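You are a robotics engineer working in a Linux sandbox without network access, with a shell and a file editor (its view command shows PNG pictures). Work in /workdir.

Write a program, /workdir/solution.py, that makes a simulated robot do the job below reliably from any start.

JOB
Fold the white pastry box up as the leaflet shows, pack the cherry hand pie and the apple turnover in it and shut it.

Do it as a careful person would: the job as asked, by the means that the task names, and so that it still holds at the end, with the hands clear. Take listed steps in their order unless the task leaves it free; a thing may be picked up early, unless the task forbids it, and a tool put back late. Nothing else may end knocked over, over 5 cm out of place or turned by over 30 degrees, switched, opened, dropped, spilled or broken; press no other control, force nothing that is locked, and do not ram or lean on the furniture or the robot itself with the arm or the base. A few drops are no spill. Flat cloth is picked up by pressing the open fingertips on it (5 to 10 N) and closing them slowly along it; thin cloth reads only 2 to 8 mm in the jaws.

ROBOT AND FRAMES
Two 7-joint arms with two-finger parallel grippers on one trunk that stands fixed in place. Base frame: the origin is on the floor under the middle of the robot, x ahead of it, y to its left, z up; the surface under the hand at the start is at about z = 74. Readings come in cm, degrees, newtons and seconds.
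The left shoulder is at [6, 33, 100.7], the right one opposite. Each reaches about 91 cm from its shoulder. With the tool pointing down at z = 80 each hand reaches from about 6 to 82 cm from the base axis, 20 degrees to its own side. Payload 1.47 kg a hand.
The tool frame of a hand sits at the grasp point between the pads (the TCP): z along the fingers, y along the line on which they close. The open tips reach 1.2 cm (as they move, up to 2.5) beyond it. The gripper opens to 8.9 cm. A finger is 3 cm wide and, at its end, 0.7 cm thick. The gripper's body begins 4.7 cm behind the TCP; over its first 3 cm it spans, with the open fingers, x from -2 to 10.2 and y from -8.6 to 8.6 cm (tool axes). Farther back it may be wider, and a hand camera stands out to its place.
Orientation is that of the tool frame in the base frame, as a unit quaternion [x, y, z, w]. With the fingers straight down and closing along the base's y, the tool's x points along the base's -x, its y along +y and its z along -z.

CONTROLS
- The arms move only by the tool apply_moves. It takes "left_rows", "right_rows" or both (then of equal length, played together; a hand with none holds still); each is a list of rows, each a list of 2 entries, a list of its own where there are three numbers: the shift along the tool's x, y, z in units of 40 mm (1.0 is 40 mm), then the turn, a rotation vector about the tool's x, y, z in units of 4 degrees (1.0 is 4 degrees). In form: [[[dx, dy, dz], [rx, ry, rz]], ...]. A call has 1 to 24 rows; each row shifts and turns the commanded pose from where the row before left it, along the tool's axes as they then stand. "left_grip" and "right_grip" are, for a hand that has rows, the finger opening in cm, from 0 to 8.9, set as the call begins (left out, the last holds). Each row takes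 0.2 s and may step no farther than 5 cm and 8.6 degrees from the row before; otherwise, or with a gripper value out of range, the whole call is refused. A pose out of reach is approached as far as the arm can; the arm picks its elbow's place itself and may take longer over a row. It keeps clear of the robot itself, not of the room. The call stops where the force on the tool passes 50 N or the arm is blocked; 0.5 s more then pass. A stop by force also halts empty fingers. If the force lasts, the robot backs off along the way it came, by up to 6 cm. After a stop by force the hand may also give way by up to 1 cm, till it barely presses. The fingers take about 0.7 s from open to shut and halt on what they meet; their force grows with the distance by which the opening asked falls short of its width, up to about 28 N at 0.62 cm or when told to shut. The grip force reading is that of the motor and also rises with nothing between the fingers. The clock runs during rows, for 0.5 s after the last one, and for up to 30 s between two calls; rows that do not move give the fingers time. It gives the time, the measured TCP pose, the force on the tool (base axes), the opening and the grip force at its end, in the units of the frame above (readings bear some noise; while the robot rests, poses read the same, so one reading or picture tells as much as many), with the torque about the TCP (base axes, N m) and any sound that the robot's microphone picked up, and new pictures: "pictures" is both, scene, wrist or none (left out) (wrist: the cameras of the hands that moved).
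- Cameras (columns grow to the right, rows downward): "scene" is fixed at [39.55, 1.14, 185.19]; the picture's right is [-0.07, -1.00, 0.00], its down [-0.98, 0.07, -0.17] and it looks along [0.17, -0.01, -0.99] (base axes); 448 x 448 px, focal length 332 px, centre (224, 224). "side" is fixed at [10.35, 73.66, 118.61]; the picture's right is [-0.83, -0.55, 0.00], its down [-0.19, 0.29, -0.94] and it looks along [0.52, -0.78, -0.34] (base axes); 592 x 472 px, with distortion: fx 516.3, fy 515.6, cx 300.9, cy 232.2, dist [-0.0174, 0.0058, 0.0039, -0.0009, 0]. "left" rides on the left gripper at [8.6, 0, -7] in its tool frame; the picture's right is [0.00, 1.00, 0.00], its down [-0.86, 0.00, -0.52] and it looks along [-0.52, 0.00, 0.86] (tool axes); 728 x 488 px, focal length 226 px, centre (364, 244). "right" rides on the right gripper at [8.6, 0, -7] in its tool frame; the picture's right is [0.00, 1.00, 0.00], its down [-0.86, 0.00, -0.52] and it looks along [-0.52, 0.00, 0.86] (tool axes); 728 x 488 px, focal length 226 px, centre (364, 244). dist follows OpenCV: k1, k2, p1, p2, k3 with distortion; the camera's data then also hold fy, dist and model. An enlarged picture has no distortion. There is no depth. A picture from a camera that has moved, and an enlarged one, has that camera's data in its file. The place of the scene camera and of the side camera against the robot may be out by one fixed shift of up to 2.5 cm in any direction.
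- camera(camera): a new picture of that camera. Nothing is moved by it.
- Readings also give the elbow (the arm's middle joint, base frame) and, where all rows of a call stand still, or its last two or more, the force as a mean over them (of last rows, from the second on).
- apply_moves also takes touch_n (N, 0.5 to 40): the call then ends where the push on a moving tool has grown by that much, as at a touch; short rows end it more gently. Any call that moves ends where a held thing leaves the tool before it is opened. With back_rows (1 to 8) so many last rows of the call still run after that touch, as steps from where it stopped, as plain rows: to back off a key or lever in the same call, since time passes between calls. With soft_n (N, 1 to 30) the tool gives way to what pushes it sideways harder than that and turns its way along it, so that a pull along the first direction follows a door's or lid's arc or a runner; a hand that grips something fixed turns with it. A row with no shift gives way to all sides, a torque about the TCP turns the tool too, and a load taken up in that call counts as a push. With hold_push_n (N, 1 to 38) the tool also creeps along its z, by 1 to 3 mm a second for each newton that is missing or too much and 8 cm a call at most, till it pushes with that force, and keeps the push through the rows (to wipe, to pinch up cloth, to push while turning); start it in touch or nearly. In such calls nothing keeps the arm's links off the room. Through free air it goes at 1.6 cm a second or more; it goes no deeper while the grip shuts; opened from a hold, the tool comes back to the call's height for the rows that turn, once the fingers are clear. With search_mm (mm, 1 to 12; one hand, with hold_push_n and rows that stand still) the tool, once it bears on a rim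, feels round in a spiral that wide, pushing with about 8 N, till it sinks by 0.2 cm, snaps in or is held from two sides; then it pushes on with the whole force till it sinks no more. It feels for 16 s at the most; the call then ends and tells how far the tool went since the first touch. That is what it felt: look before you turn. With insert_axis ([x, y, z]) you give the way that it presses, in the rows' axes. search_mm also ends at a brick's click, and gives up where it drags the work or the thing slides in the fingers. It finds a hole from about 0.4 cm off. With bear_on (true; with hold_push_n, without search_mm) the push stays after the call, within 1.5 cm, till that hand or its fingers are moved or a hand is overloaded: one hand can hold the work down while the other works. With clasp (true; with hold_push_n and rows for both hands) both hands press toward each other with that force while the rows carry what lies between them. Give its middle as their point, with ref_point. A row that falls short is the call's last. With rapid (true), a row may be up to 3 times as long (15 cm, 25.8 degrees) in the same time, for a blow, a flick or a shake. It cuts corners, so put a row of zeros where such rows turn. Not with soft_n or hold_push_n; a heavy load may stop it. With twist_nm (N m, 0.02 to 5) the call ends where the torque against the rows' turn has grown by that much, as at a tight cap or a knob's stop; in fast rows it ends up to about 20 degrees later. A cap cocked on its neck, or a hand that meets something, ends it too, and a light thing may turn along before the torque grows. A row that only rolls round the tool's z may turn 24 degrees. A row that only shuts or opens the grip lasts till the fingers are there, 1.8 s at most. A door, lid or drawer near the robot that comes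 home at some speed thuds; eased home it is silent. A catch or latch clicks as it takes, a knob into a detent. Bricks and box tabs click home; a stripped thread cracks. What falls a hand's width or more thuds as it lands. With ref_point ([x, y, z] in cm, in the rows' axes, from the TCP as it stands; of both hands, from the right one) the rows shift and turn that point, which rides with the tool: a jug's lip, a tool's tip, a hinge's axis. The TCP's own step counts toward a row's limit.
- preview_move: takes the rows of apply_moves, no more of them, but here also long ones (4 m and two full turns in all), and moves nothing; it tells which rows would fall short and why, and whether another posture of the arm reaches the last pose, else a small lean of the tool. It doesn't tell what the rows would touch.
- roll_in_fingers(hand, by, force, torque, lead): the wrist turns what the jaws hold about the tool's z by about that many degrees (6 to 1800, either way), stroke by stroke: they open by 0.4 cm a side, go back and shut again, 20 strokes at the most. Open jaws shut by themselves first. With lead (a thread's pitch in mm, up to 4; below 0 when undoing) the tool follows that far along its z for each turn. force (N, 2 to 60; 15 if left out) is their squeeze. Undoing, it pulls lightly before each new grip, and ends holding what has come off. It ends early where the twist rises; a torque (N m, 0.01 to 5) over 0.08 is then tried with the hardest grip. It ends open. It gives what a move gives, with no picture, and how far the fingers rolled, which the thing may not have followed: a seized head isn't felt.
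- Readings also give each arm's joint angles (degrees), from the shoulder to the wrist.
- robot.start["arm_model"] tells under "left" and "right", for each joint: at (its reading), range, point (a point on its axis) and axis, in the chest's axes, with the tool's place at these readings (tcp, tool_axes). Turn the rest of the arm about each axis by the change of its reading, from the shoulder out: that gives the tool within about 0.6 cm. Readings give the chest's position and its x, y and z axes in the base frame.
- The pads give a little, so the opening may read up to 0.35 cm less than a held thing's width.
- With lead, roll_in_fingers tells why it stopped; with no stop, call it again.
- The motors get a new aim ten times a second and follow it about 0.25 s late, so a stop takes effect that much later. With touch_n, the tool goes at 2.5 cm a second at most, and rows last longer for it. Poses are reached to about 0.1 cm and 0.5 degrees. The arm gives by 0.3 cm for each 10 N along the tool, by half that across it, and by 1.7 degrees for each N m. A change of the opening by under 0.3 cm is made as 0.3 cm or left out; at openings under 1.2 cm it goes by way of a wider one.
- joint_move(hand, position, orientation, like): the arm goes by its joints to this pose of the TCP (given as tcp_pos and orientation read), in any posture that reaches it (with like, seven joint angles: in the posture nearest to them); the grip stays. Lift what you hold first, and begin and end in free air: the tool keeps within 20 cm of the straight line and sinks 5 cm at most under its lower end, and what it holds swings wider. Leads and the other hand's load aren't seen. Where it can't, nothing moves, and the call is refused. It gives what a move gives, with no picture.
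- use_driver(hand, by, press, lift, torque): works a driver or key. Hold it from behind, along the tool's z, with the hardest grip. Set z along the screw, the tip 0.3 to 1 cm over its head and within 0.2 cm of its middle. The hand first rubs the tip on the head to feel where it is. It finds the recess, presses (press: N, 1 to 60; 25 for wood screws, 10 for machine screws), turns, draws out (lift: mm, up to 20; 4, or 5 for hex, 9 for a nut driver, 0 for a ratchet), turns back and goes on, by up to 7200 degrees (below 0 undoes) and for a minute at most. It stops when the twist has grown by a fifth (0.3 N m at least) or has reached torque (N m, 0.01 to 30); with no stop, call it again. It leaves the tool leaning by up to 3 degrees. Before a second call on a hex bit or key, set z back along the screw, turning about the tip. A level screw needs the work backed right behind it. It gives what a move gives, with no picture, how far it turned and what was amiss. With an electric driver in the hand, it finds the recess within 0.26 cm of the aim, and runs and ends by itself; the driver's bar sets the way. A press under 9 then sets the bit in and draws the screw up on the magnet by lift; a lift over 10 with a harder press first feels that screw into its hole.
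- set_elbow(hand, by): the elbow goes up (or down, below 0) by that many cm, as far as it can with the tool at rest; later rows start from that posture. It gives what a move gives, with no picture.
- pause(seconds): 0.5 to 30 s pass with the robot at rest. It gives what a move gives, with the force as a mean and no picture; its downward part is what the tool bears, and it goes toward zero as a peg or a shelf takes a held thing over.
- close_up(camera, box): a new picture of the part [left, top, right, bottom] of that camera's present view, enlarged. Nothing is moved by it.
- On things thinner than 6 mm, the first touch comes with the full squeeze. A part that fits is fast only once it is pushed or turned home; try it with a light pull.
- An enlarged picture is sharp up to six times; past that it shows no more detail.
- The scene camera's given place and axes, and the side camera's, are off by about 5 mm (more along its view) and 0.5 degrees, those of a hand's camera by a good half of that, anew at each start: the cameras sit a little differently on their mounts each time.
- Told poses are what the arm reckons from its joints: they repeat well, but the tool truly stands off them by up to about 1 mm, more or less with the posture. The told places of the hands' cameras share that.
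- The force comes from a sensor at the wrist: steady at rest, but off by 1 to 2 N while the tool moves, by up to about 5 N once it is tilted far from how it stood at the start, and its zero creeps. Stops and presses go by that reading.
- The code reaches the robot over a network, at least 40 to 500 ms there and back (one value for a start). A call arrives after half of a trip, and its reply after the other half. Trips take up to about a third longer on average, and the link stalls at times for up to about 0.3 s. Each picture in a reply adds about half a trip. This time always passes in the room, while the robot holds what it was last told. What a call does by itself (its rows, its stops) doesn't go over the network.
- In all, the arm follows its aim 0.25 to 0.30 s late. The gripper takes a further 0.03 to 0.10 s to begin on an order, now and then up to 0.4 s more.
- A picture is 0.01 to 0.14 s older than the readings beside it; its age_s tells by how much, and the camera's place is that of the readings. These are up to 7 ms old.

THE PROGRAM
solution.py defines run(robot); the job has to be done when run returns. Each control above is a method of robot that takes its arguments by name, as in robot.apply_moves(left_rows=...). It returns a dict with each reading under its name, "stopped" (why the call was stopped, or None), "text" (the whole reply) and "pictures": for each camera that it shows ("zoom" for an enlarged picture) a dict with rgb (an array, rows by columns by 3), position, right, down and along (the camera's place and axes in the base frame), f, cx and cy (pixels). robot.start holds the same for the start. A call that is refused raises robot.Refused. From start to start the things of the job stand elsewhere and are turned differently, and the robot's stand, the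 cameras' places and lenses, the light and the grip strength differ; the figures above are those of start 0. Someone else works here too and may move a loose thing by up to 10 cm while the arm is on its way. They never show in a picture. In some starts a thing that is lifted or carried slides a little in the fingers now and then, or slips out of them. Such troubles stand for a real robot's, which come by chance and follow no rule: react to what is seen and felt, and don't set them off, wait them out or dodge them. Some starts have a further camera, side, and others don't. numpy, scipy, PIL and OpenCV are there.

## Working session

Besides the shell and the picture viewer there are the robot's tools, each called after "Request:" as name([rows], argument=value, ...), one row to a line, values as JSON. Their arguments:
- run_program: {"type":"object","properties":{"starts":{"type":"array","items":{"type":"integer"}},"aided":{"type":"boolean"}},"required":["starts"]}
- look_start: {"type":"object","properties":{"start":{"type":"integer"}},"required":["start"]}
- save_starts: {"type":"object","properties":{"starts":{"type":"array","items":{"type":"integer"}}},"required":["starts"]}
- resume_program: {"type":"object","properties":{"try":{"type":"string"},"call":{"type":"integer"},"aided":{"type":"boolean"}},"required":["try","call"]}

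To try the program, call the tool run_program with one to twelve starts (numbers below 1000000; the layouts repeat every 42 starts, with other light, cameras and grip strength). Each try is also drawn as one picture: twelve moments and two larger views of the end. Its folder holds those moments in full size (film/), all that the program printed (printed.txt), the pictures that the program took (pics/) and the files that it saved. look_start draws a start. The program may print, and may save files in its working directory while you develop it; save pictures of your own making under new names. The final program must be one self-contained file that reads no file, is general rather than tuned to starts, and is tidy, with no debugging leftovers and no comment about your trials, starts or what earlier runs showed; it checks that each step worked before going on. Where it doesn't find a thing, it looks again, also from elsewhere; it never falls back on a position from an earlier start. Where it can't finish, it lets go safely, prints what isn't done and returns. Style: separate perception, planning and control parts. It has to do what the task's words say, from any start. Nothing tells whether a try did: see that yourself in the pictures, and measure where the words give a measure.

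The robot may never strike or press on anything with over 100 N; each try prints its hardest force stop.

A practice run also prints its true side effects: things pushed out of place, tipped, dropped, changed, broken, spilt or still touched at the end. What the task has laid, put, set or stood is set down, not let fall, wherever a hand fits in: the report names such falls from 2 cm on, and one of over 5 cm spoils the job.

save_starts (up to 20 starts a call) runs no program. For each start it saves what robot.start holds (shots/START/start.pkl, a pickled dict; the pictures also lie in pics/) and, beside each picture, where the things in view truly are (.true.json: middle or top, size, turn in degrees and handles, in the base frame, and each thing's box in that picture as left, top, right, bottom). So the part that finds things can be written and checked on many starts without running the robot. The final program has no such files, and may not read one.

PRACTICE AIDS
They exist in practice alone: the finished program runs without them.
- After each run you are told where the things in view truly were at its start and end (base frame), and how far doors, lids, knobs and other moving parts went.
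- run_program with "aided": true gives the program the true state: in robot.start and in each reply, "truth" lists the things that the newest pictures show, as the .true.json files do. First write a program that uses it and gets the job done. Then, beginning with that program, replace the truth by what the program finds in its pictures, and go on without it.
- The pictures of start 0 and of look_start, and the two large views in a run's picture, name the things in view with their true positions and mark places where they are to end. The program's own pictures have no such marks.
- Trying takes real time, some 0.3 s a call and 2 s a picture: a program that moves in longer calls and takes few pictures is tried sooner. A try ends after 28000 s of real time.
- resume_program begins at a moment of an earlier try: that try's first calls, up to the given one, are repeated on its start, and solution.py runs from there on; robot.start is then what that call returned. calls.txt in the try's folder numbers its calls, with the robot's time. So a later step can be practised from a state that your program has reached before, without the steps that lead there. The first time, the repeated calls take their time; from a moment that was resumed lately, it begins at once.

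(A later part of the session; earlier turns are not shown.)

```bash
cd /workdir; sed -n 440,920p solution.py
```

```text
# Perception
# ======================================================================

Panel = namedtuple("Panel", "parent hinge outward outline")
Marks = namedtuple("Marks", "panel point along inward crease")
Edges = namedtuple("Edges", "mark point along pixel normal skyline")

EAR_OUTLINES = {FRONT: [(9.3, EAR_V), (14.42, EAR_V), (14.42, 12.8), (13.45, 14.71), (9.3, 14.71)],
                BACK: [(9.3, EAR_V), (14.39, EAR_V), (14.39, 12.65), (13.35, 14.58), (9.3, 14.58)]}
WING_OUTLINE = [(0.0, 0.4), (1.0, 0.68), (1.7, 1.08), (2.78, 2.22), (3.7, 3.62),
                (WING_HEIGHT, 5.56), (WING_HEIGHT, 14.84), (0.0, 16.72)]
TAB_LENGTH = 0.19
MARK_SPACING = 0.45
MOUNT_DOUBT = np.full(6, 0.3)
WORK_MIDDLE = (54.0, 0.0)
NARROW, WIDE = (3.0, 3.0, 6.0), (13.0, 13.0, 30.0)

# Ways in which the chains of panels at the front and at the back tend to stand.
POSTURES = {("front wall", "rim", "inner wall"): [(0, 0, 0), (14, 0, 0), (41, 0, 0),
                                                  (41, 0, 40), (52, 35, 76), (90, 90, 90)],
            ("back wall", "lid"): [(2, -2), (25, -2), (45, 36), (60, 55), (88, 70), (88, 92)]}


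def mirrored(half):
    """A whole outline from its half with u > 0."""
    return [*half, *((-u, v) for u, v in reversed(half))]


def cut_blank():
    """The panels as they lie in the flat blank, each after the one that it hangs on."""
    panels = {}

    def add(name, parent, outward, hinge, outline):
        outline = np.array([(u, v, 0.0) for u, v in outline])
        if np.cross(outline[1] - outline[0], outline[2] - outline[1])[2] < 0.0:
            outline = outline[::-1]
        outward = np.array([*outward, 0.0])
        panels[name] = Panel(parent, hinge * outward, outward, outline)

    top, rim, inner = HALF_U + SIDE_HEIGHT, HALF_V + WALL_HEIGHT, HALF_V + WALL_HEIGHT + RIM
    add("base", None, (0, 0), 0.0, mirrored([(HALF_U, -HALF_V), (HALF_U, HALF_V)]))
    for side in (NEAR, FAR):
        add(SIDE[side], "base", (side, 0), HALF_U,
            [(side * u, v) for u, v in ((HALF_U, -EAR_V), (top, -EAR_V), (top, EAR_V), (HALF_U, EAR_V))])
        for end in (FRONT, BACK):
            add(EAR[side, end], SIDE[side], (0, end), EAR_V, [(side * u, end * v) for u, v in EAR_OUTLINES[end]])
    add("front wall", "base", (0, -1), HALF_V, mirrored([(HALF_U, -HALF_V), (HALF_U, -rim)]))
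    add("rim", "front wall", (0, -1), rim, mirrored([(8.95, -rim), (8.95, -inner)]))
    add("inner wall", "rim", (0, -1), inner, mirrored([(8.9, -inner), (8.65, 0.03 - inner - INNER_HEIGHT)]))
    add("back wall", "base", (0, 1), HALF_V, mirrored([(HALF_U, HALF_V), (HALF_U, LID_V)]))
    add("lid", "back wall", (0, 1), LID_V, mirrored([(LID_HALF_U, LID_V), (LID_HALF_U, FLAP_V)]))
    add("flap", "lid", (0, 1), FLAP_V, mirrored([(8.3, FLAP_V), (7.15, FLAP_V + FLAP_HEIGHT)]))
    for side in (NEAR, FAR):
        add(WING[side], "lid", (side, 0), LID_HALF_U,
            [(side * (LID_HALF_U + depth), LID_V + distance) for depth, distance in WING_OUTLINE])
    return [panels[name] for name in ("base", *CREASES)]


PANELS = cut_blank()
PARENTS = [None, *(("base", *CREASES).index(panel.parent) for panel in PANELS[1:])]


def mark_edges():
    """Points along the panels' edges, each with the panel whose crease it lies on (0 for a cut edge)."""
    marks = []
    for index, panel in enumerate(PANELS):
        hinged = [other for other in range(1, len(PANELS)) if index in (other, PARENTS[other])]
        for start, end in zip(panel.outline, np.roll(panel.outline, -1, axis=0)):
            along, count = unit(end - start), int(np.linalg.norm(end - start) / MARK_SPACING)
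            crease = [other for other in hinged
                      if np.allclose((np.array([start, end]) - PANELS[other].hinge) @ PANELS[other].outward, 0.0)]
            marks += [(index, start + (step + 0.5) / count * (end - start), along, np.cross(UP, along), sum(crease))
                      for step in range(count)]
    marks = Marks(*map(np.array, zip(*marks)))
    u, v, _ = marks.point.T
    marks.point[(v < -20.0) & (np.abs(np.abs(u) - 5.05) < 1.75), 1] -= TAB_LENGTH
    return marks


def lineage():
    """For each panel, the creases that move it."""
    moves = np.zeros((len(PANELS), len(PANELS)), bool)
    for index in range(1, len(PANELS)):
        moves[index] = moves[PARENTS[index]]
        moves[index, index] = True
    return moves[:, 1:]


MARKS = mark_edges()
MOVED_BY = lineage()


class Card:
    """The panels of a box, placed in the room."""

    def __init__(self, box):
        self.box = box
        self.folds = np.array([0.0, *(box.angles[crease] for crease in CREASES)])
        axes, origins = [box.axes], [box.at(0.0, 0.0, CARD / 2)]
        for panel, parent, angle in zip(PANELS[1:], PARENTS[1:], self.folds[1:]):
            fold = turn(np.cross(panel.outward, UP), angle)
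            axes.append(axes[parent] @ fold)
            origins.append(origins[parent] + axes[parent] @ (panel.hinge - fold @ panel.hinge))
        self.axes, self.origins = np.array(axes), np.array(origins)

    def place(self, index, points):
        return self.origins[index] + points @ self.axes[index].T

    def hides(self, eye, points):
        """Which of some points lie behind a panel."""
        hidden = np.zeros(len(points), bool)
        for panel, axes, origin in zip(PANELS, self.axes, self.origins):
            start, ends = (eye - origin) @ axes, (points - origin) @ axes
            behind = np.flatnonzero(ends[:, 2] * np.sign(start[2]) < -0.02)
            hits = start + (ends[behind] - start) * (start[2] / (start[2] - ends[behind, 2]))[:, None]
            inward = np.cross(UP, np.roll(panel.outline, -1, axis=0) - panel.outline)
            hidden[behind] |= (hits @ inward.T > (panel.outline * inward).sum(axis=1)).all(axis=1)
        return hidden

    def cover(self, view):
        """The pixels that the card covers."""
        mask = np.zeros(view.hidden.shape, np.uint8)
        for index, panel in enumerate(PANELS):
            pixels, depth = view.project(self.place(index, panel.outline))
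            if depth.min() > 1.0:
                cv2.fillConvexPoly(mask, np.round(16.0 * pixels).astype(np.int32), 1, shift=4)
        return mask

    def edges(self, view):
        """The marks that show in a view; those on the skyline have no card beyond them."""
        axes = self.axes[MARKS.panel]
        point, along, inward = (np.einsum("nij,nj->ni", axes, flat) for flat in MARKS[1:4])
        point = point + self.origins[MARKS.panel]
        fold = self.folds[MARKS.crease]
        face = np.sign(((view.eye - point) * axes[:, :, 2]).sum(axis=1))
        mitre = np.tan(np.radians(np.clip(fold, -100.0, 100.0)) / 2)
        point = point + CARD / 2 * face[:, None] * (axes[:, :, 2] + mitre[:, None] * inward)
        pixel, depth = view.project(point)
        tangent = view.project(point + 0.05 * along)[0] - pixel
        normal = tangent[:, ::-1] * (1.0, -1.0) / (np.linalg.norm(tangent, axis=1, keepdims=True) + 1e-9)
        normal *= np.sign(((pixel - view.project(point + 0.05 * inward)[0]) * normal).sum(axis=1, keepdims=True))
        cover = self.cover(view)
        shown = ((depth > 3.0) & ~view.lookup(view.hidden, pixel, True) & ~self.hides(view.eye, point)
                 & ((MARKS.crease == 0) | (np.abs(fold) > 25.0)) & (view.lookup(cover, pixel - 2.5 * normal, 0) > 0))
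        skyline = view.lookup(cover, pixel + 3.0 * normal, 0) == 0
        return Edges(np.flatnonzero(shown), *(column[shown] for column in (point, along, pixel, normal, skyline)))

    def motions(self, edges):
        """How the marks move with the box's x, y and heading and with each crease, per cm or degree."""
        points = edges.point
        motions = np.zeros((len(points), 3 + len(CREASES), 3))
        motions[:, 0, 0] = motions[:, 1, 1] = 1.0
        motions[:, 2] = np.radians(np.cross(UP, points - self.box.origin))
        for index, panel in enumerate(PANELS[1:], 1):
            axis = self.box.sense * self.axes[index] @ np.cross(panel.outward, UP)
            motions[:, 2 + index] = np.radians(np.cross(axis, points - self.place(index, panel.hinge)))
        motions[:, 3:] *= MOVED_BY[MARKS.panel[edges.mark], :, None]
        return motions


class View:
    """A picture with its camera.  `mount` is how that camera sits off its told place (cm and degrees)."""

    def __init__(self, camera, picture, robot_parts, mount):
        self.camera, self.f = camera, picture["f"]
        self.middle = np.array([picture["cx"], picture["cy"]]) - 0.5
        self.told = (np.array(picture["position"], float),
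                     Rotation.from_matrix(np.array([picture[key] for key in ("right", "down", "along")]).T).as_matrix())
        self.remount(mount)
        self.rgb = cv2.GaussianBlur(picture["rgb"].astype(np.float32), (0, 0), 0.6)
        rows, columns = np.indices(self.rgb.shape[:2])
        rays = np.dstack([(np.dstack([columns, rows]) - self.middle) / self.f, np.ones(rows.shape)]) @ self.axes.T
        rays /= np.linalg.norm(rays, axis=2, keepdims=True)
        self.hidden = np.zeros(rows.shape, bool)
        for centre, radius in robot_parts:
            distance = np.linalg.norm(centre - self.eye)
            if distance > 1.3 * radius:
                self.hidden |= rays @ (centre - self.eye) > np.sqrt(distance ** 2 - radius ** 2)
        ground = self.eye + rays * ((TABLE_HEIGHT - self.eye[2]) / np.minimum(rays[..., 2:], -0.01))
        on_table = (np.abs(ground[..., :2] - WORK_MIDDLE) < (22.0, 52.0)).all(axis=2) & ~self.hidden
        red, blue = self.rgb[..., 0], self.rgb[..., 2]
        self.wood = on_table & (blue < 0.6 * red) & (red > 70.0)
        if self.wood.sum() < 500:
            self.wood = ~self.hidden
        wood = np.percentile((blue / (red + 1.0))[self.wood], 35.0)
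        # The blue that is left when the wood's share is taken off: high on card, and nil on wood in any light.
        self.white = blue - wood * red
        self.bright = red + 25.0
        self.shade = np.log(self.rgb.mean(axis=2) + 10.0)

    def remount(self, mount):
        position, axes = self.told
        self.eye = position + axes @ mount[:3]
        self.axes = axes @ Rotation.from_rotvec(np.radians(mount[3:])).as_matrix()

    def project(self, points):
        local = (points - self.eye) @ self.axes
        return self.middle + self.f * local[..., :2] / np.maximum(local[..., 2:], 0.1), local[..., 2]

    @staticmethod
    def lookup(image, pixels, outside):
        index = np.round(pixels).astype(int)
        within = np.clip(index, 0, np.array(image.shape[::-1]) - 1)
        return np.where((within == index).all(axis=-1), image[within[..., 1], within[..., 0]], outside)

    def card_map(self, blur):
        """From -1 on wood to 1 on card, and 0 where the robot is in the way."""
        card = np.clip((self.white / self.bright - 0.17) / 0.08, -1.0, 1.0)
        return cv2.GaussianBlur(np.where(self.hidden, 0.0, card).astype(np.float32), (0, 0), blur)

    def crust_map(self):
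        """From 0 on wood and card to 1 on pastry, which has less green and blue than wood of the same redness."""
        red, green, blue = np.moveaxis(self.rgb, 2, 0)
        lacks = (0.0016 * red - (blue + 4.0) / (red + 1.0), 0.0011 * red - (green + 4.0) / (red + 1.0))
        no_blue, no_green = (lack - np.median(lack[self.wood]) for lack in lacks)
        crust = np.minimum(np.minimum((no_blue - 0.045) / 0.06, (no_green + 0.02) / 0.04), (red - 40.0) / 25.0)
        return np.clip(np.minimum(crust, (green / (red + 1.0) - 0.22) / 0.1), 0.0, 1.0).astype(np.float32)

    def match(self, edges, radius):
        """Search across each edge for its like in the picture.  Gives the offsets and strengths of the finds."""
        offsets = np.arange(-radius - 2.5, radius + 2.6, 0.5)
        across = (edges.pixel[:, None] + offsets[:, None] * edges.normal[:, None]).astype(np.float32)
        beside = (edges.normal[:, None, ::-1] * (1.0, -1.0)).astype(np.float32)
        white, bright, shade = (sum(cv2.remap(image, across + step * beside, None, cv2.INTER_LINEAR,
                                              borderMode=cv2.BORDER_REPLICATE) for step in (-1, 0, 1)) / 3.0
                                for image in (self.white, self.bright, self.shade))

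        def at(profile, offset):
            first = 5 + int(2 * offset)
            return profile[:, first:first + len(offsets) - 10]

        pale = white / bright
        on_card = np.clip((at(pale, -2.5) - 0.05) / 0.08, 0.0, 1.0)
        off_card = np.clip((0.42 - at(pale, 2.5)) / 0.15, 0.0, 1.0)
        outer = (at(white, -1.0) - at(white, 1.0)) / at(bright, -2.0) / 0.22 * on_card * off_card
        inner = np.abs(at(shade, -1.0) - at(shade, 1.0)) / 0.22 * on_card
        response = np.where(edges.skyline[:, None], np.maximum(outer, 0.5 * np.minimum(inner, 1.0) * off_card), inner)
        offsets, rows = offsets[5:-5], np.arange(len(response))
        peaks = response >= ndimage.maximum_filter1d(response, 3, axis=1)
        best = np.argmax(np.clip(response, 0.0, 1.0) * peaks * (1.0 - 0.5 * (offsets / radius) ** 2), axis=1)
        before, peak, after = (response[rows, np.clip(best + step, 0, len(offsets) - 1)] for step in (-1, 0, 1))
        fine = np.clip(0.25 * (after - before) / (2 * peak - before - after + 1e-6), -0.25, 0.25)
        strength = np.clip(peak, 0.0, 1.0) * (np.abs(offsets[best]) < radius)
        return offsets[best] + fine, np.where(at(pale, -2.5).max(axis=1) < 0.05, -1.0, strength)


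def state_of(box):
    return np.array([*box.origin[:2], box.heading, *(box.angles[crease] for crease in CREASES)])


def box_from(state, table):
    return Box((*state[:2], table), state[2], dict(zip(CREASES, state[3:])))


def judge(box, views):
    """How well the pictures bear a box out: the sum of the evidence, and the share of its skyline that is found."""
    card, evidence, found = Card(box), 0.0, []
    for view in views:
        edges = card.edges(view)
        if len(edges.mark):
            offset, strength = view.match(edges, 3.0)
            support = np.where(strength < 0.0, -0.7, strength * (1.0 - (offset / 3.0) ** 2))
            evidence += np.where(edges.skyline, support - 0.35, 0.6 * (support - 0.2)).sum()
            found += list(support[edges.skyline] > 0.3)
    return evidence, np.sum(found) / max(len(found), 50)


def refine(box, prior, doubt, views, radii, mounts=None):
    """Pull the model's edges onto those in the pictures, keeping near a prior state as far as `doubt` says.

    If `mounts` are given, they are fitted too.
    """
    cameras = list(mounts or ())
    state = np.concatenate([state_of(box), *(mounts[camera] for camera in cameras)])
    stiffness = np.concatenate([doubt, *[MOUNT_DOUBT] * len(cameras)]) ** -2.0
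    prior = np.concatenate([prior, np.zeros(6 * len(cameras))])
    size = len(doubt)
    for radius in radii:
        card, rows, offsets, weights = Card(box), [], [], []
        for view in views:
            edges = card.edges(view)
            if not len(edges.mark):
                continue
            offset, strength = view.match(edges, radius)
            rays = edges.point - view.eye
            depth = rays @ view.axes[:, 2]
            slant = ((edges.pixel - view.middle) * edges.normal).sum(axis=1)
            pull = np.c_[view.f * edges.normal, -slant] @ view.axes.T / depth[:, None]
            row = np.zeros((len(pull), len(state)))
            row[:, :size] = np.einsum("nkj,nj->nk", card.motions(edges), pull)
            if view.camera in cameras:
                first = size + 6 * cameras.index(view.camera)
                row[:, first:first + 6] = -np.c_[pull @ view.axes, np.radians(np.cross(rays, pull)) @ view.axes]
            rows.append(row)
            offsets.append(offset)
            weights.append(np.clip(strength - 0.25, 0.0, None) * np.where(edges.skyline, 1.0, 0.35))
        if not rows:
            break
        rows, offsets, weights = map(np.concatenate, (rows, offsets, weights))
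        away, step = prior - state, np.zeros(len(state))
        away[2] = wrap(away[2])
        for scale in radius * np.array([1.0, 0.5, 0.3, 0.3]):
            robust = weights / (1.0 + ((offsets - rows @ step) / scale) ** 2) ** 2 / max(1.0, radius / 3.0) ** 2
            step = np.linalg.solve(rows.T @ (robust[:, None] * rows) + np.diag(stiffness),
                                   rows.T @ (robust * offsets) + stiffness * away)
        state = state + step
        box = box_from(state[:size], box.origin[2])
        for index, camera in enumerate(cameras):
            mounts[camera] = state[size + 6 * index:size + 6 * index + 6]
        for view in views:
            if view.camera in cameras:
                view.remount(mounts[view.camera])
    return box


def scan(box, views, spans, steps):
    """Slide and turn a box over a grid (x, y, heading) to where it best covers card and leaves wood free."""
    grid = np.stack(np.meshgrid(*(np.arange(-(span // step), span // step + 1) * step
                                  for span, step in zip(spans[:2], steps[:2]))), axis=-1).reshape(-1, 1, 2)
    spins = np.arange(-(spans[2] // steps[2]), spans[2] // steps[2] + 1) * steps[2]
    card, scores = Card(box), np.zeros((len(spins), len(grid)))
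    for view in views:
        points, signs = probes(card, view, 0.8 * steps[0])
        card_map = view.card_map(0.3 * steps[0] * view.f / np.linalg.norm(box.origin - view.eye))
        for index, spin in enumerate(spins):
            turned = box.origin + (points - box.origin) @ turn(UP, spin).T
            pixels, _ = view.project(turned + np.pad(grid, ((0, 0), (0, 0), (0, 1))))
            scores[index] += view.lookup(card_map, pixels, 0.0) @ signs
    spin, place = np.unravel_index(scores.argmax(), scores.shape)
    return Box(box.origin + (*grid[place, 0], 0.0), box.heading + spins[spin], box.angles)


def probes(card, view, margin):
    """Points a little inside (+1) and outside (-1) of the card's skyline as a camera would see it."""
    marks = slice(None, None, 4)
    axes = card.axes[MARKS.panel[marks]]
    point, inward = (np.einsum("nij,nj->ni", axes, flat[marks]) for flat in (MARKS.point, MARKS.inward))
    point = point + card.origins[MARKS.panel[marks]]
    inside, outside = point + margin * inward, point - margin * inward
    clear = ~card.hides(view.eye, view.eye + 3.0 * (outside - view.eye))
    return np.concatenate([inside[clear], outside[clear]]), np.repeat([1.0, -1.0], clear.sum())


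def seek_angle(box, crease, expected, views):
    """The box with one crease at the angle that the pictures bear out best."""
    lever = {"back wall": 24.0, "lid": 18.0, "front wall": 11.0}.get(crease, 6.0)
    low = -80.0 if crease in EAR.values() else -3.0
    boxes = [box] + [box.folded({crease: angle}) for angle in np.arange(low, 112.0, 28.0 / lever)]
    return max(boxes, key=lambda trial: judge(trial, views)[0] - 0.1 * min(abs(trial.angles[crease] - expected), 40.0))


def fit_box(expected, loose, views, spans=NARROW):
    """The box near an expected one that the pictures bear out best.  The `loose` creases may stand at any angle."""
    doubt = np.array([3.0, 3.0, 6.0, *(15.0 if crease in loose else 2.0 for crease in CREASES)])
    prior = state_of(expected)
    box = scan(expected, views, spans, (1.0, 1.0, 3.0))
    prior[:3] = state_of(box)[:3]
    box = refine(box, prior, doubt, views, (8.0, 6.0, 4.0))
    for chain, postures in POSTURES.items():
        if set(chain) <= set(loose):
            starts = [box.folded(dict(zip(chain, posture))) for posture in postures]
            rivals = [refine(start, state_of(start), doubt, views, (8.0, 6.0, 4.0)) for start in starts]
            box = max([box, *rivals], key=lambda trial: judge(trial, views)[0] + 5.0 * (trial is box))
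            for crease in chain:
                prior[3 + CREASES.index(crease)] = box.angles[crease]
    for index, crease in enumerate(CREASES):
        if crease in loose and crease != "rim":
            box = seek_angle(box, crease, prior[3 + index], views)
            box = refine(box, prior, doubt, views, (4.0,))
    return refine(box, prior, doubt, views, (4.0, 3.0, 3.0, 2.0))


def outline_stencil(name, angle, cell):
    """Weights that count a pastry's area and, less and against it, a band round it."""
    half = int(7.0 / cell)
    mask = np.zeros((2 * half + 1,) * 2, np.uint8)
    corners = Pastry(name, np.zeros(3), compass(angle)).outline[:, 1::-1] / cell + half
    cv2.fillConvexPoly(mask, np.round(16.0 * corners).astype(np.int32), 255, cv2.LINE_AA, 4)
    inside = mask.astype(np.float32) / 255.0
    band = (ndimage.distance_transform_edt(mask < 128) * cell < 1.3) - inside
    return inside * cell ** 2, np.clip(band, 0.0, 1.0).astype(np.float32) * cell ** 2


def find_pastries(view, centre, spans, cell):
    """What looks like pastry round a spot on the table: for each such thing, how well each outline fits it."""
    x, y = (np.arange(-span - 7.0, span + 7.0, cell) for span in spans)
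    grid = centre + np.stack(np.broadcast_arrays(x[:, None], y, 0.8), axis=-1)
    pixels, depth = view.project(grid)
    seen = ((depth > 1.0) & ~view.lookup(view.hidden, pixels, True)).astype(np.float32)
    crust = seen * cv2.remap(view.crust_map(), pixels.astype(np.float32), None, cv2.INTER_LINEAR)
    crust = ndimage.grey_closing(crust, 1 + 2 * round(0.4 / cell))
    angles = np.arange(0.0, 360.0, 30.0 * cell)
    scores, cost = {}, 0.7 * seen + 0.3
    for name in OUTLINES:
        stencils = [outline_stencil(name, angle, cell) for angle in angles]
        scores[name] = np.array([cv2.filter2D(crust, -1, 2.0 * inside - band) - cv2.filter2D(cost, -1, inside)
                                 for inside, band in stencils])
    best = np.max([score.max(axis=0) for score in scores.values()], axis=0)
    finds = []
    for row, column in np.argwhere((best == ndimage.maximum_filter(best, int(8.0 / cell))) & (best > 8.0)):
        near = np.linalg.norm(grid - grid[row, column], axis=2) < 2.5
        fits = {}
        for name, score in scores.items():
            turning, place = np.unravel_index(score[:, near].argmax(), (len(angles), near.sum()))
            fits[name] = (score[:, near].max(), Pastry(name, grid[near][place] - 0.8 * UP, compass(angles[turning])))
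        finds.append(fits)
    return finds


def name_pastries(finds, known):
    """Give each name to the find that it suits best, minding where the pastries were last seen."""
    def worth(name, fits):
        if fits is None:
            return 12.0
        score, pastry = fits[name]
        return score - (min(0.5 * np.linalg.norm(pastry.centre - known[name].centre), 7.0) if name in known else 0.0)

    pairs = [{PIE: pie, TURNOVER: turnover} for pie in (*finds, None) for turnover in (*finds, None)
             if not (pie and turnover) or np.linalg.norm(pie[PIE][1].centre - turnover[TURNOVER][1].centre) > 4.8]
    best = max(pairs, key=lambda pair: sum(worth(name, fits) for name, fits in pair.items()))
    return {name: fits[name][1] for name, fits in best.items() if fits}


class Eyes:
    """Takes pictures and finds the box and the pastries in them."""

    def __init__(self, body):
        self.body = body
        self.mounts = {arm.name: np.zeros(6) for arm in body.arms}

    def view(self, camera):
        picture = self.body.picture(camera)
        robot_parts = [ball for arm in self.body.arms for ball in arm.bulk()]
        return View(camera, picture, robot_parts, self.mounts.get(camera, np.zeros(6)))

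    def overview(self):
        return [self.view(camera) for camera in (*self.mounts, "scene")]

    def calibrate(self, blank, views):
        """Learn how the hands' cameras sit from views of the flat blank.  Gives the blank if all views agree."""
        mounts = {camera: np.zeros(6) for camera in self.mounts}
        blank = fit_box(blank, (), views[-2:], WIDE)
        doubt = np.array([2.0, 2.0, 4.0, *[0.01] * len(CREASES)])
        blank = Box(blank.origin, blank.heading)
        blank = refine(blank, state_of(blank), doubt, views, (12.0, 9.0, 6.0, 4.0, 3.0, 3.0, 2.0, 2.0), mounts)
        if min(judge(blank, [view])[1] for view in views) < 0.65:
            return None
        self.mounts = mounts
        return blank

    @staticmethod
    def measure(expected, loose, free, views):
        """The box near where it is expected, or None.  If the `loose` creases do not explain it, `free` ones may."""
        box = fit_box(expected, loose, views)
        if judge(box, views)[1] > 0.78:
            return box
        box = max((box, fit_box(expected, free, views, WIDE)), key=lambda fit: judge(fit, views)[0])
        return box if judge(box, views)[1] > 0.72 else None

    @staticmethod
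    def search(shape, loose, views):
        """A box that is folded about like another, anywhere on the table, or None."""
        middle = Box((*WORK_MIDDLE, shape.origin[2]), shape.heading, shape.angles)
        box = scan(middle, views, (20.0, 46.0, 180.0), (2.0, 2.0, 6.0))
        close = [view for view in views if view.camera != "scene"]
        box = fit_box(Box(box.origin, box.heading, shape.angles), loose, close)
        return box if judge(box, close)[1] > 0.55 else None

    @staticmethod
    def pastries(views, known, table, around=None):
        """The pastries that show on the whole table or, more finely, round a spot."""
        centre, spans, cell = ((62.0, 0.0), (40.0, 62.0), 0.35) if around is None else (around[:2], (13.0, 13.0), 0.18)
        finds = [(np.linalg.norm(fits[PIE][1].centre - view.eye), fits) for view in views
                 for fits in find_pastries(view, np.array([*centre, table]), spans, cell)]
        return name_pastries([{name: (score - 0.15 * max(distance - 50.0, 0.0), pastry)
                               for name, (score, pastry) in fits.items()} for distance, fits in finds], known)


# ======================================================================
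# Planning
# ======================================================================
```

```bash
cd /workdir; sed -n 920,1255p solution.py
```

```text
# ======================================================================

Stations = namedtuple("Stations", "tray lid packing")

SLOT_U, SLOT_V = 3.6, -0.8
BERTH = HALF_U + 7.0
SURVEY_PLACES = (27.0, 15.0, 40.0)

# How far (cm, degrees) the box may lie from its station.
ROUGHLY, AT_THE_EDGE, DRAGGED, CARRIED = (4.0, 12.0), (2.0, 6.0), (1.3, 3.0), (0.7, 2.5)


def plan_stations(edge, table, sense):
    """Where the box lies while the tray is folded, while the lid is lifted, and from then on.

    At the first two the near panels hang over the table's edge, so that a finger
    gets under them.  The nearer the edge is, the farther the lid has to lie from
    the shoulder of the hand that lifts it.
    """
    def station(x, y, heading=90.0):
        return Box((x, sense * y, table), sense * heading)

    return Stations(tray=station(edge + 10.8, np.interp(edge, [27.0, 42.0], [-1.0, -8.0])),
                    lid=station(edge + 9.8, np.interp(edge, [27.0, 32.0, 37.0, 42.0], [-37.0, -33.0, -25.0, -12.0])),
                    packing=station(edge + np.interp(edge, [34.0, 42.0], [12.5, 10.5]),
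                                    np.interp(edge, [27.0, 42.0], [-10.0, 3.0]),
                                    np.interp(edge, [36.0, 42.0], [90.0, 95.0])))


def blank_areas(box):
    """Rectangles (box, u range, v range) that cover the flat blank."""
    return [(box, (-14.6, 14.6), (-14.6, 14.6)), (box, (-13.5, 13.5), (14.6, 31.5)), (box, (-8.7, 8.7), (-20.2, 36.2))]


def work_areas(blank, stations):
    """Rectangles on the table over which the card or the fingers pass."""
    areas = [area for share in np.linspace(0.2, 1.0, 5) for area in blank_areas(blank.towards(stations.tray, share))]
    areas += [(stations.tray, (-15.0, 19.0), (-14.0, 14.0)), (stations.tray, (-3.0, 3.0), (-26.0, 0.0))]
    return areas + lid_areas(stations.tray, stations)


def lid_areas(box, stations):
    """Rectangles over which the card or the fingers pass once the tray is folded."""
    _, lid, packing = stations
    places = [box.towards(lid, 0.5), lid, lid.towards(packing, 0.5), packing]
    areas = [area for place in places
             for area in ((place, (-9.5, 9.5), (-11.0, 36.2)), (place, (-13.5, 13.5), (15.0, 31.5)))]
    return areas + [(packing, (0.0, 16.0), (25.0, 36.0)), (packing, (-3.0, 3.0), (-26.0, 43.0))]


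def clearance(points, areas):
    """How far some points stay from the nearest of some rectangles."""
    gaps = []
    for box, across, along in areas:
        u, v, _ = box.local(points).T
        gaps.append(np.hypot(u - np.clip(u, *across), v - np.clip(v, *along)).min())
    return min(gaps)


def parking_spot(arm, pastry, areas, edge):
    """The nearest spot in reach that is clear of the work and of the things at the back of the table."""
    room = np.array([(x, y, 0.0) for x in (-2.6, 2.6) for y in (-4.8, 0.0, 4.8)])
    spots = [np.array([edge + depth, arm.side * y, pastry.centre[2]])
             for depth in np.arange(8.0, 33.1, 1.0) for y in np.arange(20.0, 50.1, 2.0)]
    best = max((spot for spot in spots if arm.reach(spot) < ARM_REACH - 0.5),
               key=lambda spot: (min(clearance(spot + room, areas), 3.0), -np.linalg.norm(spot - pastry.centre)))
    return Pastry(pastry.name, best, np.cross(UP, AHEAD))


def drag_spots(blank, goal, front, rear, edge):
    """For each hand a spot on the blank that it can press on all the way to the goal."""
    def usable(arm, spot):
        return all(point[0] > edge + 3.0 and arm.reach(point) < ARM_REACH
                   for point in (blank.at(*spot), goal.at(*spot)))

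    flat = [(u, v) for v in (-17.0, -12.0, -7.0) for u in (0.0, -6.0, 6.0)]
    choices = {front: flat if blank.angles[SIDE[FAR]] < 45.0 else [(0.0, -3.0), (0.0, 1.0)],
               rear: [(u, v) for v in (27.0, 22.0, 17.0) for u in (0.0, 6.0, -6.0)]}
    spots = {arm: next((spot for spot in options if usable(arm, spot)), None) for arm, options in choices.items()}
    if None in spots.values():
        raise Trouble("the blank lies out of reach")
    return spots


def sweep(first, last, step):
    return np.linspace(first, last, int(np.ceil(abs(last - first) / step)) + 1)


def survey_pose(arm, y):
    """A pose from which a hand's camera sees its half of the table."""
    return np.array([45.0, arm.side * y, 112.0]), aim(leaning(-AHEAD, 34.0), AHEAD)


def look_pose(arm, box, v, height):
    """A pose from which a hand's camera sees the whole width of the box."""
    return arm.within_reach((box.at(-1.6, v, height), aim(-UP, box.u)))


def study_pose(arm, point, spin):
    """A pose over a point, with the camera turned off the way in which the arm reaches out."""
    return arm.within_reach((point, aim(-UP, turn(UP, spin) @ level(point - arm.shoulder))))


def peer_pose(arm, point, distance=16.0):
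    """A pose with the fingers pointing at a spot on the table."""
    outward = unit(level(point - arm.shoulder))
    fingers = leaning(-outward, np.interp(arm.reach(point), [62.0, 88.0], [0.0, 35.0]))
    return point - distance * fingers, aim(fingers, outward)


def fold_pose(hinge, inward, length, angle, tilt, camera, depth=1.5, floor=None):
    """The tool pose that holds a panel at an angle with the blade's narrow side.

    The panel turns about a level crease through `hinge`, towards `inward`.  Its
    edge rests on the blade `depth` above the end till the panel lies along the
    blade; from there on the blade's corner bears on its face.  `camera` is +1
    if the camera leads and -1 if it trails.  The blade stays above `floor`.
    """
    panel = -inward * cosd(angle) + UP * sind(angle)
    outside = -inward * sind(angle) - UP * cosd(angle)
    fingers = leaning(-inward, tilt)
    corner = hinge + length * panel + CARD / 2 * outside
    if angle >= 90 - tilt:
        corner = corner - depth * panel
    elif floor is None:
        corner = corner + depth * fingers
    else:
        corner = corner + min(depth, (corner[2] - floor - 2 * BLADE_HALF_WIDTH * sind(tilt)) / cosd(tilt)) * fingers
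    return pose_at(corner, aim(fingers, camera * inward), (camera * BLADE_HALF_WIDTH, 0.0, TIP))


def blank_lift_pose(box, angle):
    """The blade under the near edge of the blank, which turns about the far side's crease."""
    pose = fold_pose(box.at(HALF_U, 4.0, CARD / 2), box.u, 2 * HALF_U + SIDE_HEIGHT, angle, 20.0, 1, 1.8)
    return shifted(pose, 0.15 * box.u)


def side_pose(box, side, angle):
    """The blade against a side wall."""
    hinge = box.at(side * HALF_U, -4.0 * side, CARD / 2)
    if side == FAR:
        return fold_pose(hinge, -box.u, SIDE_HEIGHT, angle, 0.0, -1, floor=box.origin[2] + 0.2)
    tilt = np.interp(angle, [90.0, 150.0], [20.0, 0.0])
    return shifted(fold_pose(hinge, box.u, SIDE_HEIGHT, angle, tilt, 1), 0.15 * (angle < 62) * box.u)


def upright_pose(box, side, distance):
    """The blade at a distance from where a side wall stands when it is upright."""
    return pose_at(box.at(side * (HALF_U + CARD / 2 + BLADE_HALF_WIDTH + distance), -4.0, 3.0), aim(-UP, box.u))


def easing_pose(box, side, end, angle):
    """The blade inside the tray, against the top edge of a side wall."""
    edge = HALF_U + SIDE_HEIGHT * cosd(angle) - CARD / 2
    return pose_at(box.at(side * (edge - BLADE_HALF_WIDTH), 6.0 * end, 4.0), aim(-UP, box.u))


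def ear_pose(box, side, end, angle):
    """The blade against an ear, along the ear's crease."""
    outward, onward, slope = side * box.u, end * box.v, box.angles[SIDE[side]]
    crease = outward * cosd(slope) + UP * sind(slope)
    inward = -outward * sind(slope) + UP * cosd(slope)
    ear = onward * cosd(angle) + inward * sind(angle)
    outside = onward * sind(angle) - inward * cosd(angle)
    axes = aim(-crease, box.u)
    reach = BLADE_HALF_WIDTH * abs(outside @ axes[:, 0]) + 1.2 * abs(outside @ axes[:, 1])
    root = box.at(side * HALF_U, end * EAR_V, CARD / 2)
    return pose_at(root + 3.0 * crease + 3.6 * ear + (reach + CARD / 2) * outside, axes)


def side_grip(box):
    """The jaws astride the near side, and the way up that side."""
    slope = box.angles[SIDE[NEAR]]
    upward = box.along(-cosd(slope), 0.0, sind(slope))
    return (box.at(-HALF_U, 3.0) + 4.2 * upward, aim(-upward * cosd(25.0) - box.v * sind(25.0), box.v)), upward


def front_wall_pose(box, angle):
    """The blade against the end of the front wall, while the inner wall is still in line with it."""
    return fold_pose(box.at(0.0, -HALF_V, CARD / 2), box.v, 11.0, angle, 20.0, -1, 1.8, box.origin[2] + 0.2)


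def inner_wall_grip(box, front, bend, distance=5.6):
    """The jaws astride the inner wall, which is bent against the front wall."""
    point = box.at(0.0, -HALF_V, CARD / 2)
    for length, angle in ((WALL_HEIGHT, front), (RIM, front + bend / 2), (distance, front + bend)):
        point = point + length * box.rising(180.0 - angle)
    return point, aim(leaning(-box.v, 90.0 - front - bend), box.u)


def jaw_pose(box, finger, v, w, gap, tilt=0.0):
    """Open jaws across the front wall, with the inner (+1) or outer (-1) finger's end at a place."""
    axes = aim(leaning(-box.v, tilt), box.u)
    return pose_at(box.at(5.0, v, w), axes, (0.0, finger * np.sign(axes[:, 1] @ box.v) * gap / 2, TIP))


def rim_press_pose(box):
    """The blade just over the rim of the front wall, clear of the hand that holds that wall."""
    return pose_at(box.at(-5.2, -8.45, 7.0), aim(leaning(box.along(-0.7, 0.7), 28.0), -box.v))


def tray_grip(box):
    """The jaws astride the locked front wall."""
    return box.at(0.0, -HALF_V + RIM / 2, 5.0), aim(-UP, box.u)


def lid_slope(box):
    """The slope of the line from the back wall's foot to the lid's end."""
    return box.angles["back wall"] + 0.76 * box.angles["lid"]


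def lid_point(box, slope, u, v, above=0.0):
    """A point of the lid while it is in line with the back wall."""
    return box.at(u, HALF_V, CARD / 2) + (v - HALF_V) * box.rising(slope) + above * box.rising(slope + 90.0)


def lid_lift_pose(box, slope):
    """The blade under the front edge of the near wing, which hangs over the table's edge."""
    away, tilt = box.along(-0.34, 0.94), 38.0
    axes = aim(leaning(away, tilt), -away)
    share = np.clip((slope - (78.0 - tilt)) / 12.0, 0.0, 1.0)
    beyond = (1 - share) * axes[:, 2] + share * unit(0.3 * box.u - box.rising(slope))
    return pose_at(lid_point(box, slope, -12.4, 29.7, -CARD / 2) + 2.0 * beyond, axes, (BLADE_HALF_WIDTH, 0.0, TIP))


def lid_press_pose(box, slope):
    """The blade on the inside of the lid."""
    axes = aim(leaning(-box.v, 20.0), box.u)
    spot = (0.0, -FINGER_THICKNESS * np.sign(axes[:, 1] @ box.v), TIP)
    return pose_at(lid_point(box, slope, 0.0, 19.0, 0.1), axes, spot)


def wing_pose(box, side, angle):
    """The blade against a wing of the lid, which lies flat on the table."""
    tilt = np.interp(angle, [60.0, 130.0], [22.0, 0.0]) if side == NEAR else 0.0
    floor = box.origin[2] + 0.15 if side == FAR else None
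    hinge = box.at(side * LID_HALF_U, 27.0, CARD / 2)
    return fold_pose(hinge, -side * box.u, WING_HEIGHT, angle, tilt, -side, 1.6, floor)


def wing_grip(box, angle):
    """The jaws astride the end of the far wing, with the fingers along its crease."""
    slope = lid_slope(box)
    outward = box.u * cosd(angle) + box.rising(slope + 90.0) * sind(angle)
    return lid_point(box, slope, LID_HALF_U, 30.0) + 3.2 * outward, aim(-box.rising(slope), outward)


def flap_grip(box, angle):
    """The jaws astride the flap; the hand stays steep enough to be clear of the table."""
    slope = lid_slope(box)
    return (lid_point(box, slope, 0.0, FLAP_V) + 4.0 * box.rising(slope + angle),
            aim(-box.rising(max(slope + angle, 28.0)), box.u))


def lid_end_pose(box, slope):
    """The blade under the end of the lid."""
    hinge = box.at(0.0, HALF_V, CARD / 2)
    return fold_pose(hinge, -box.v, FLAP_V - HALF_V, slope, 45.0, 1, 1.0, box.origin[2] + 0.3)


def lid_face_pose(box, back, lid, distance, tilt, camera=1):
    """The blade's corner on the outside of the lid; `camera` is +1 if the camera leads and -1 if it trails."""
    slope = back + lid
    point = (box.at(0.0, HALF_V, CARD / 2) + WALL_HEIGHT * box.rising(back) + distance * box.rising(slope)
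             + CARD / 2 * box.rising(slope - 90.0))
    return pose_at(point, aim(leaning(box.v, tilt), -camera * box.v), (camera * BLADE_HALF_WIDTH, 0.0, TIP))


def tuck_pose(box, lid, flap):
    """The blade's corner on the outside of the flap, with the back wall upright."""
    point = (box.at(0.0, HALF_V, CARD / 2 + WALL_HEIGHT) + LID_LENGTH * box.rising(90.0 + lid)
             + 1.8 * box.rising(90.0 + lid + flap) + CARD / 2 * box.rising(lid + flap))
    return pose_at(point, aim(leaning(-box.v, 20.0), -box.v), (-BLADE_HALF_WIDTH, 0.0, TIP))


def backstop_pose(box, end):
    """The blade's corner against the outside of the front or back wall."""
    height, tilt = (3.0, 40.0) if end == FRONT else (4.3, 22.0)
    return pose_at(box.at(0.0, end * (HALF_V + 0.17), height), aim(leaning(end * box.v, tilt), end * box.v),
                   (-BLADE_HALF_WIDTH, 0.0, TIP))


def pastry_grip(arm, pastry, twist=0.0):
    """The jaws astride a pastry's thin edge, with the wrist as near to a twist as its stop allows."""
    poses = [pose_at(pastry.centre - 0.05 * UP, aim(-UP, sign * pastry.direction)) for sign in (1, -1)]
    return min(poses, key=lambda pose: abs(arm.twist(*pose) - np.clip(twist, -55.0, 55.0)))


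def rake_path(arm, pastry):
    """Two poses between which the parted fingers draw a far pastry into reach."""
    outward = unit(level(pastry.centre - arm.shoulder))
    behind = pastry.centre + (np.max((pastry.outline - pastry.centre) @ outward) + 1.4) * outward
    tilt = np.interp(arm.reach(behind), [75.0, 86.0, 90.0], [25.0, 48.0, 60.0])
    start = pose_at(behind + 0.7 * UP, aim(leaning(-outward, tilt), outward), (-BLADE_HALF_WIDTH, 0.0, TIP))
    return start, shifted(start, -(arm.reach(pastry.centre) - ARM_REACH + 5.0) * outward)


def lies_inside(box, pastry, margin=1.0):
    """Whether a pastry lies in the tray and keeps off its walls, where the wings and the flap come down."""
    return np.abs(box.local(pastry.outline)[:, :2]).max() < HALF_V - margin


def first_half(box, first, second):
    """The half of the tray for the first pastry, such that the second need not be carried over it."""
    return FAR if box.local(second.centre)[1] < -BERTH < box.local(first.centre)[1] else NEAR


def way_into(box, start, slot):
    """Points on the table from a pastry to its slot, round the upright lid: those passed low, and those passed high."""
    u, v, _ = box.local(start)
    if max(abs(u), abs(v)) < BERTH and v < HALF_V:
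        return [start], [slot]
    if v < -BERTH:
        return [start, box.at(box.local(slot)[0], -BERTH)], [slot]
    if v > 8.0:
        corner = [box.at(17.2, v)] if u < 17.2 and v > 21.0 else []
        return [start, *corner, box.at(17.2, 8.0)], [box.at(14.8, 1.8), box.at(8.8, SLOT_V), slot]
    share = BERTH / max(abs(u), abs(v))
    return [start, box.at(share * u, min(share * v, 1.8))], [slot]


def carry_legs(arm, low, high, direction):
    """The paths of a held pastry: off the table, just over it while turning, and then at the height of the walls."""
    position, axes = arm.pose
    low, high = ([level(point) + position[2] * UP for point in points] for points in (low, high))
    attitudes = [attitude for _, attitude in arm.glide((position, axes), (low[-1], aim(-UP, direction)))]
    length = np.cumsum([0.0] + [np.linalg.norm(b - a) for a, b in zip(low, low[1:])])
    places = np.transpose([np.interp(np.linspace(0.0, length[-1], len(attitudes) + 1), length, column)
                           for column in np.transpose(low)]) + (1.2 if len(low) > 1 else 7.0) * UP
    legs = [[(position + 1.2 * UP, axes)], list(zip(places, [axes, *attitudes]))]
    return legs + [[(point + 7.0 * UP, attitudes[-1]) for point in (low[-1], *high)]] if high else legs


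# ======================================================================
# The job
# ======================================================================
```

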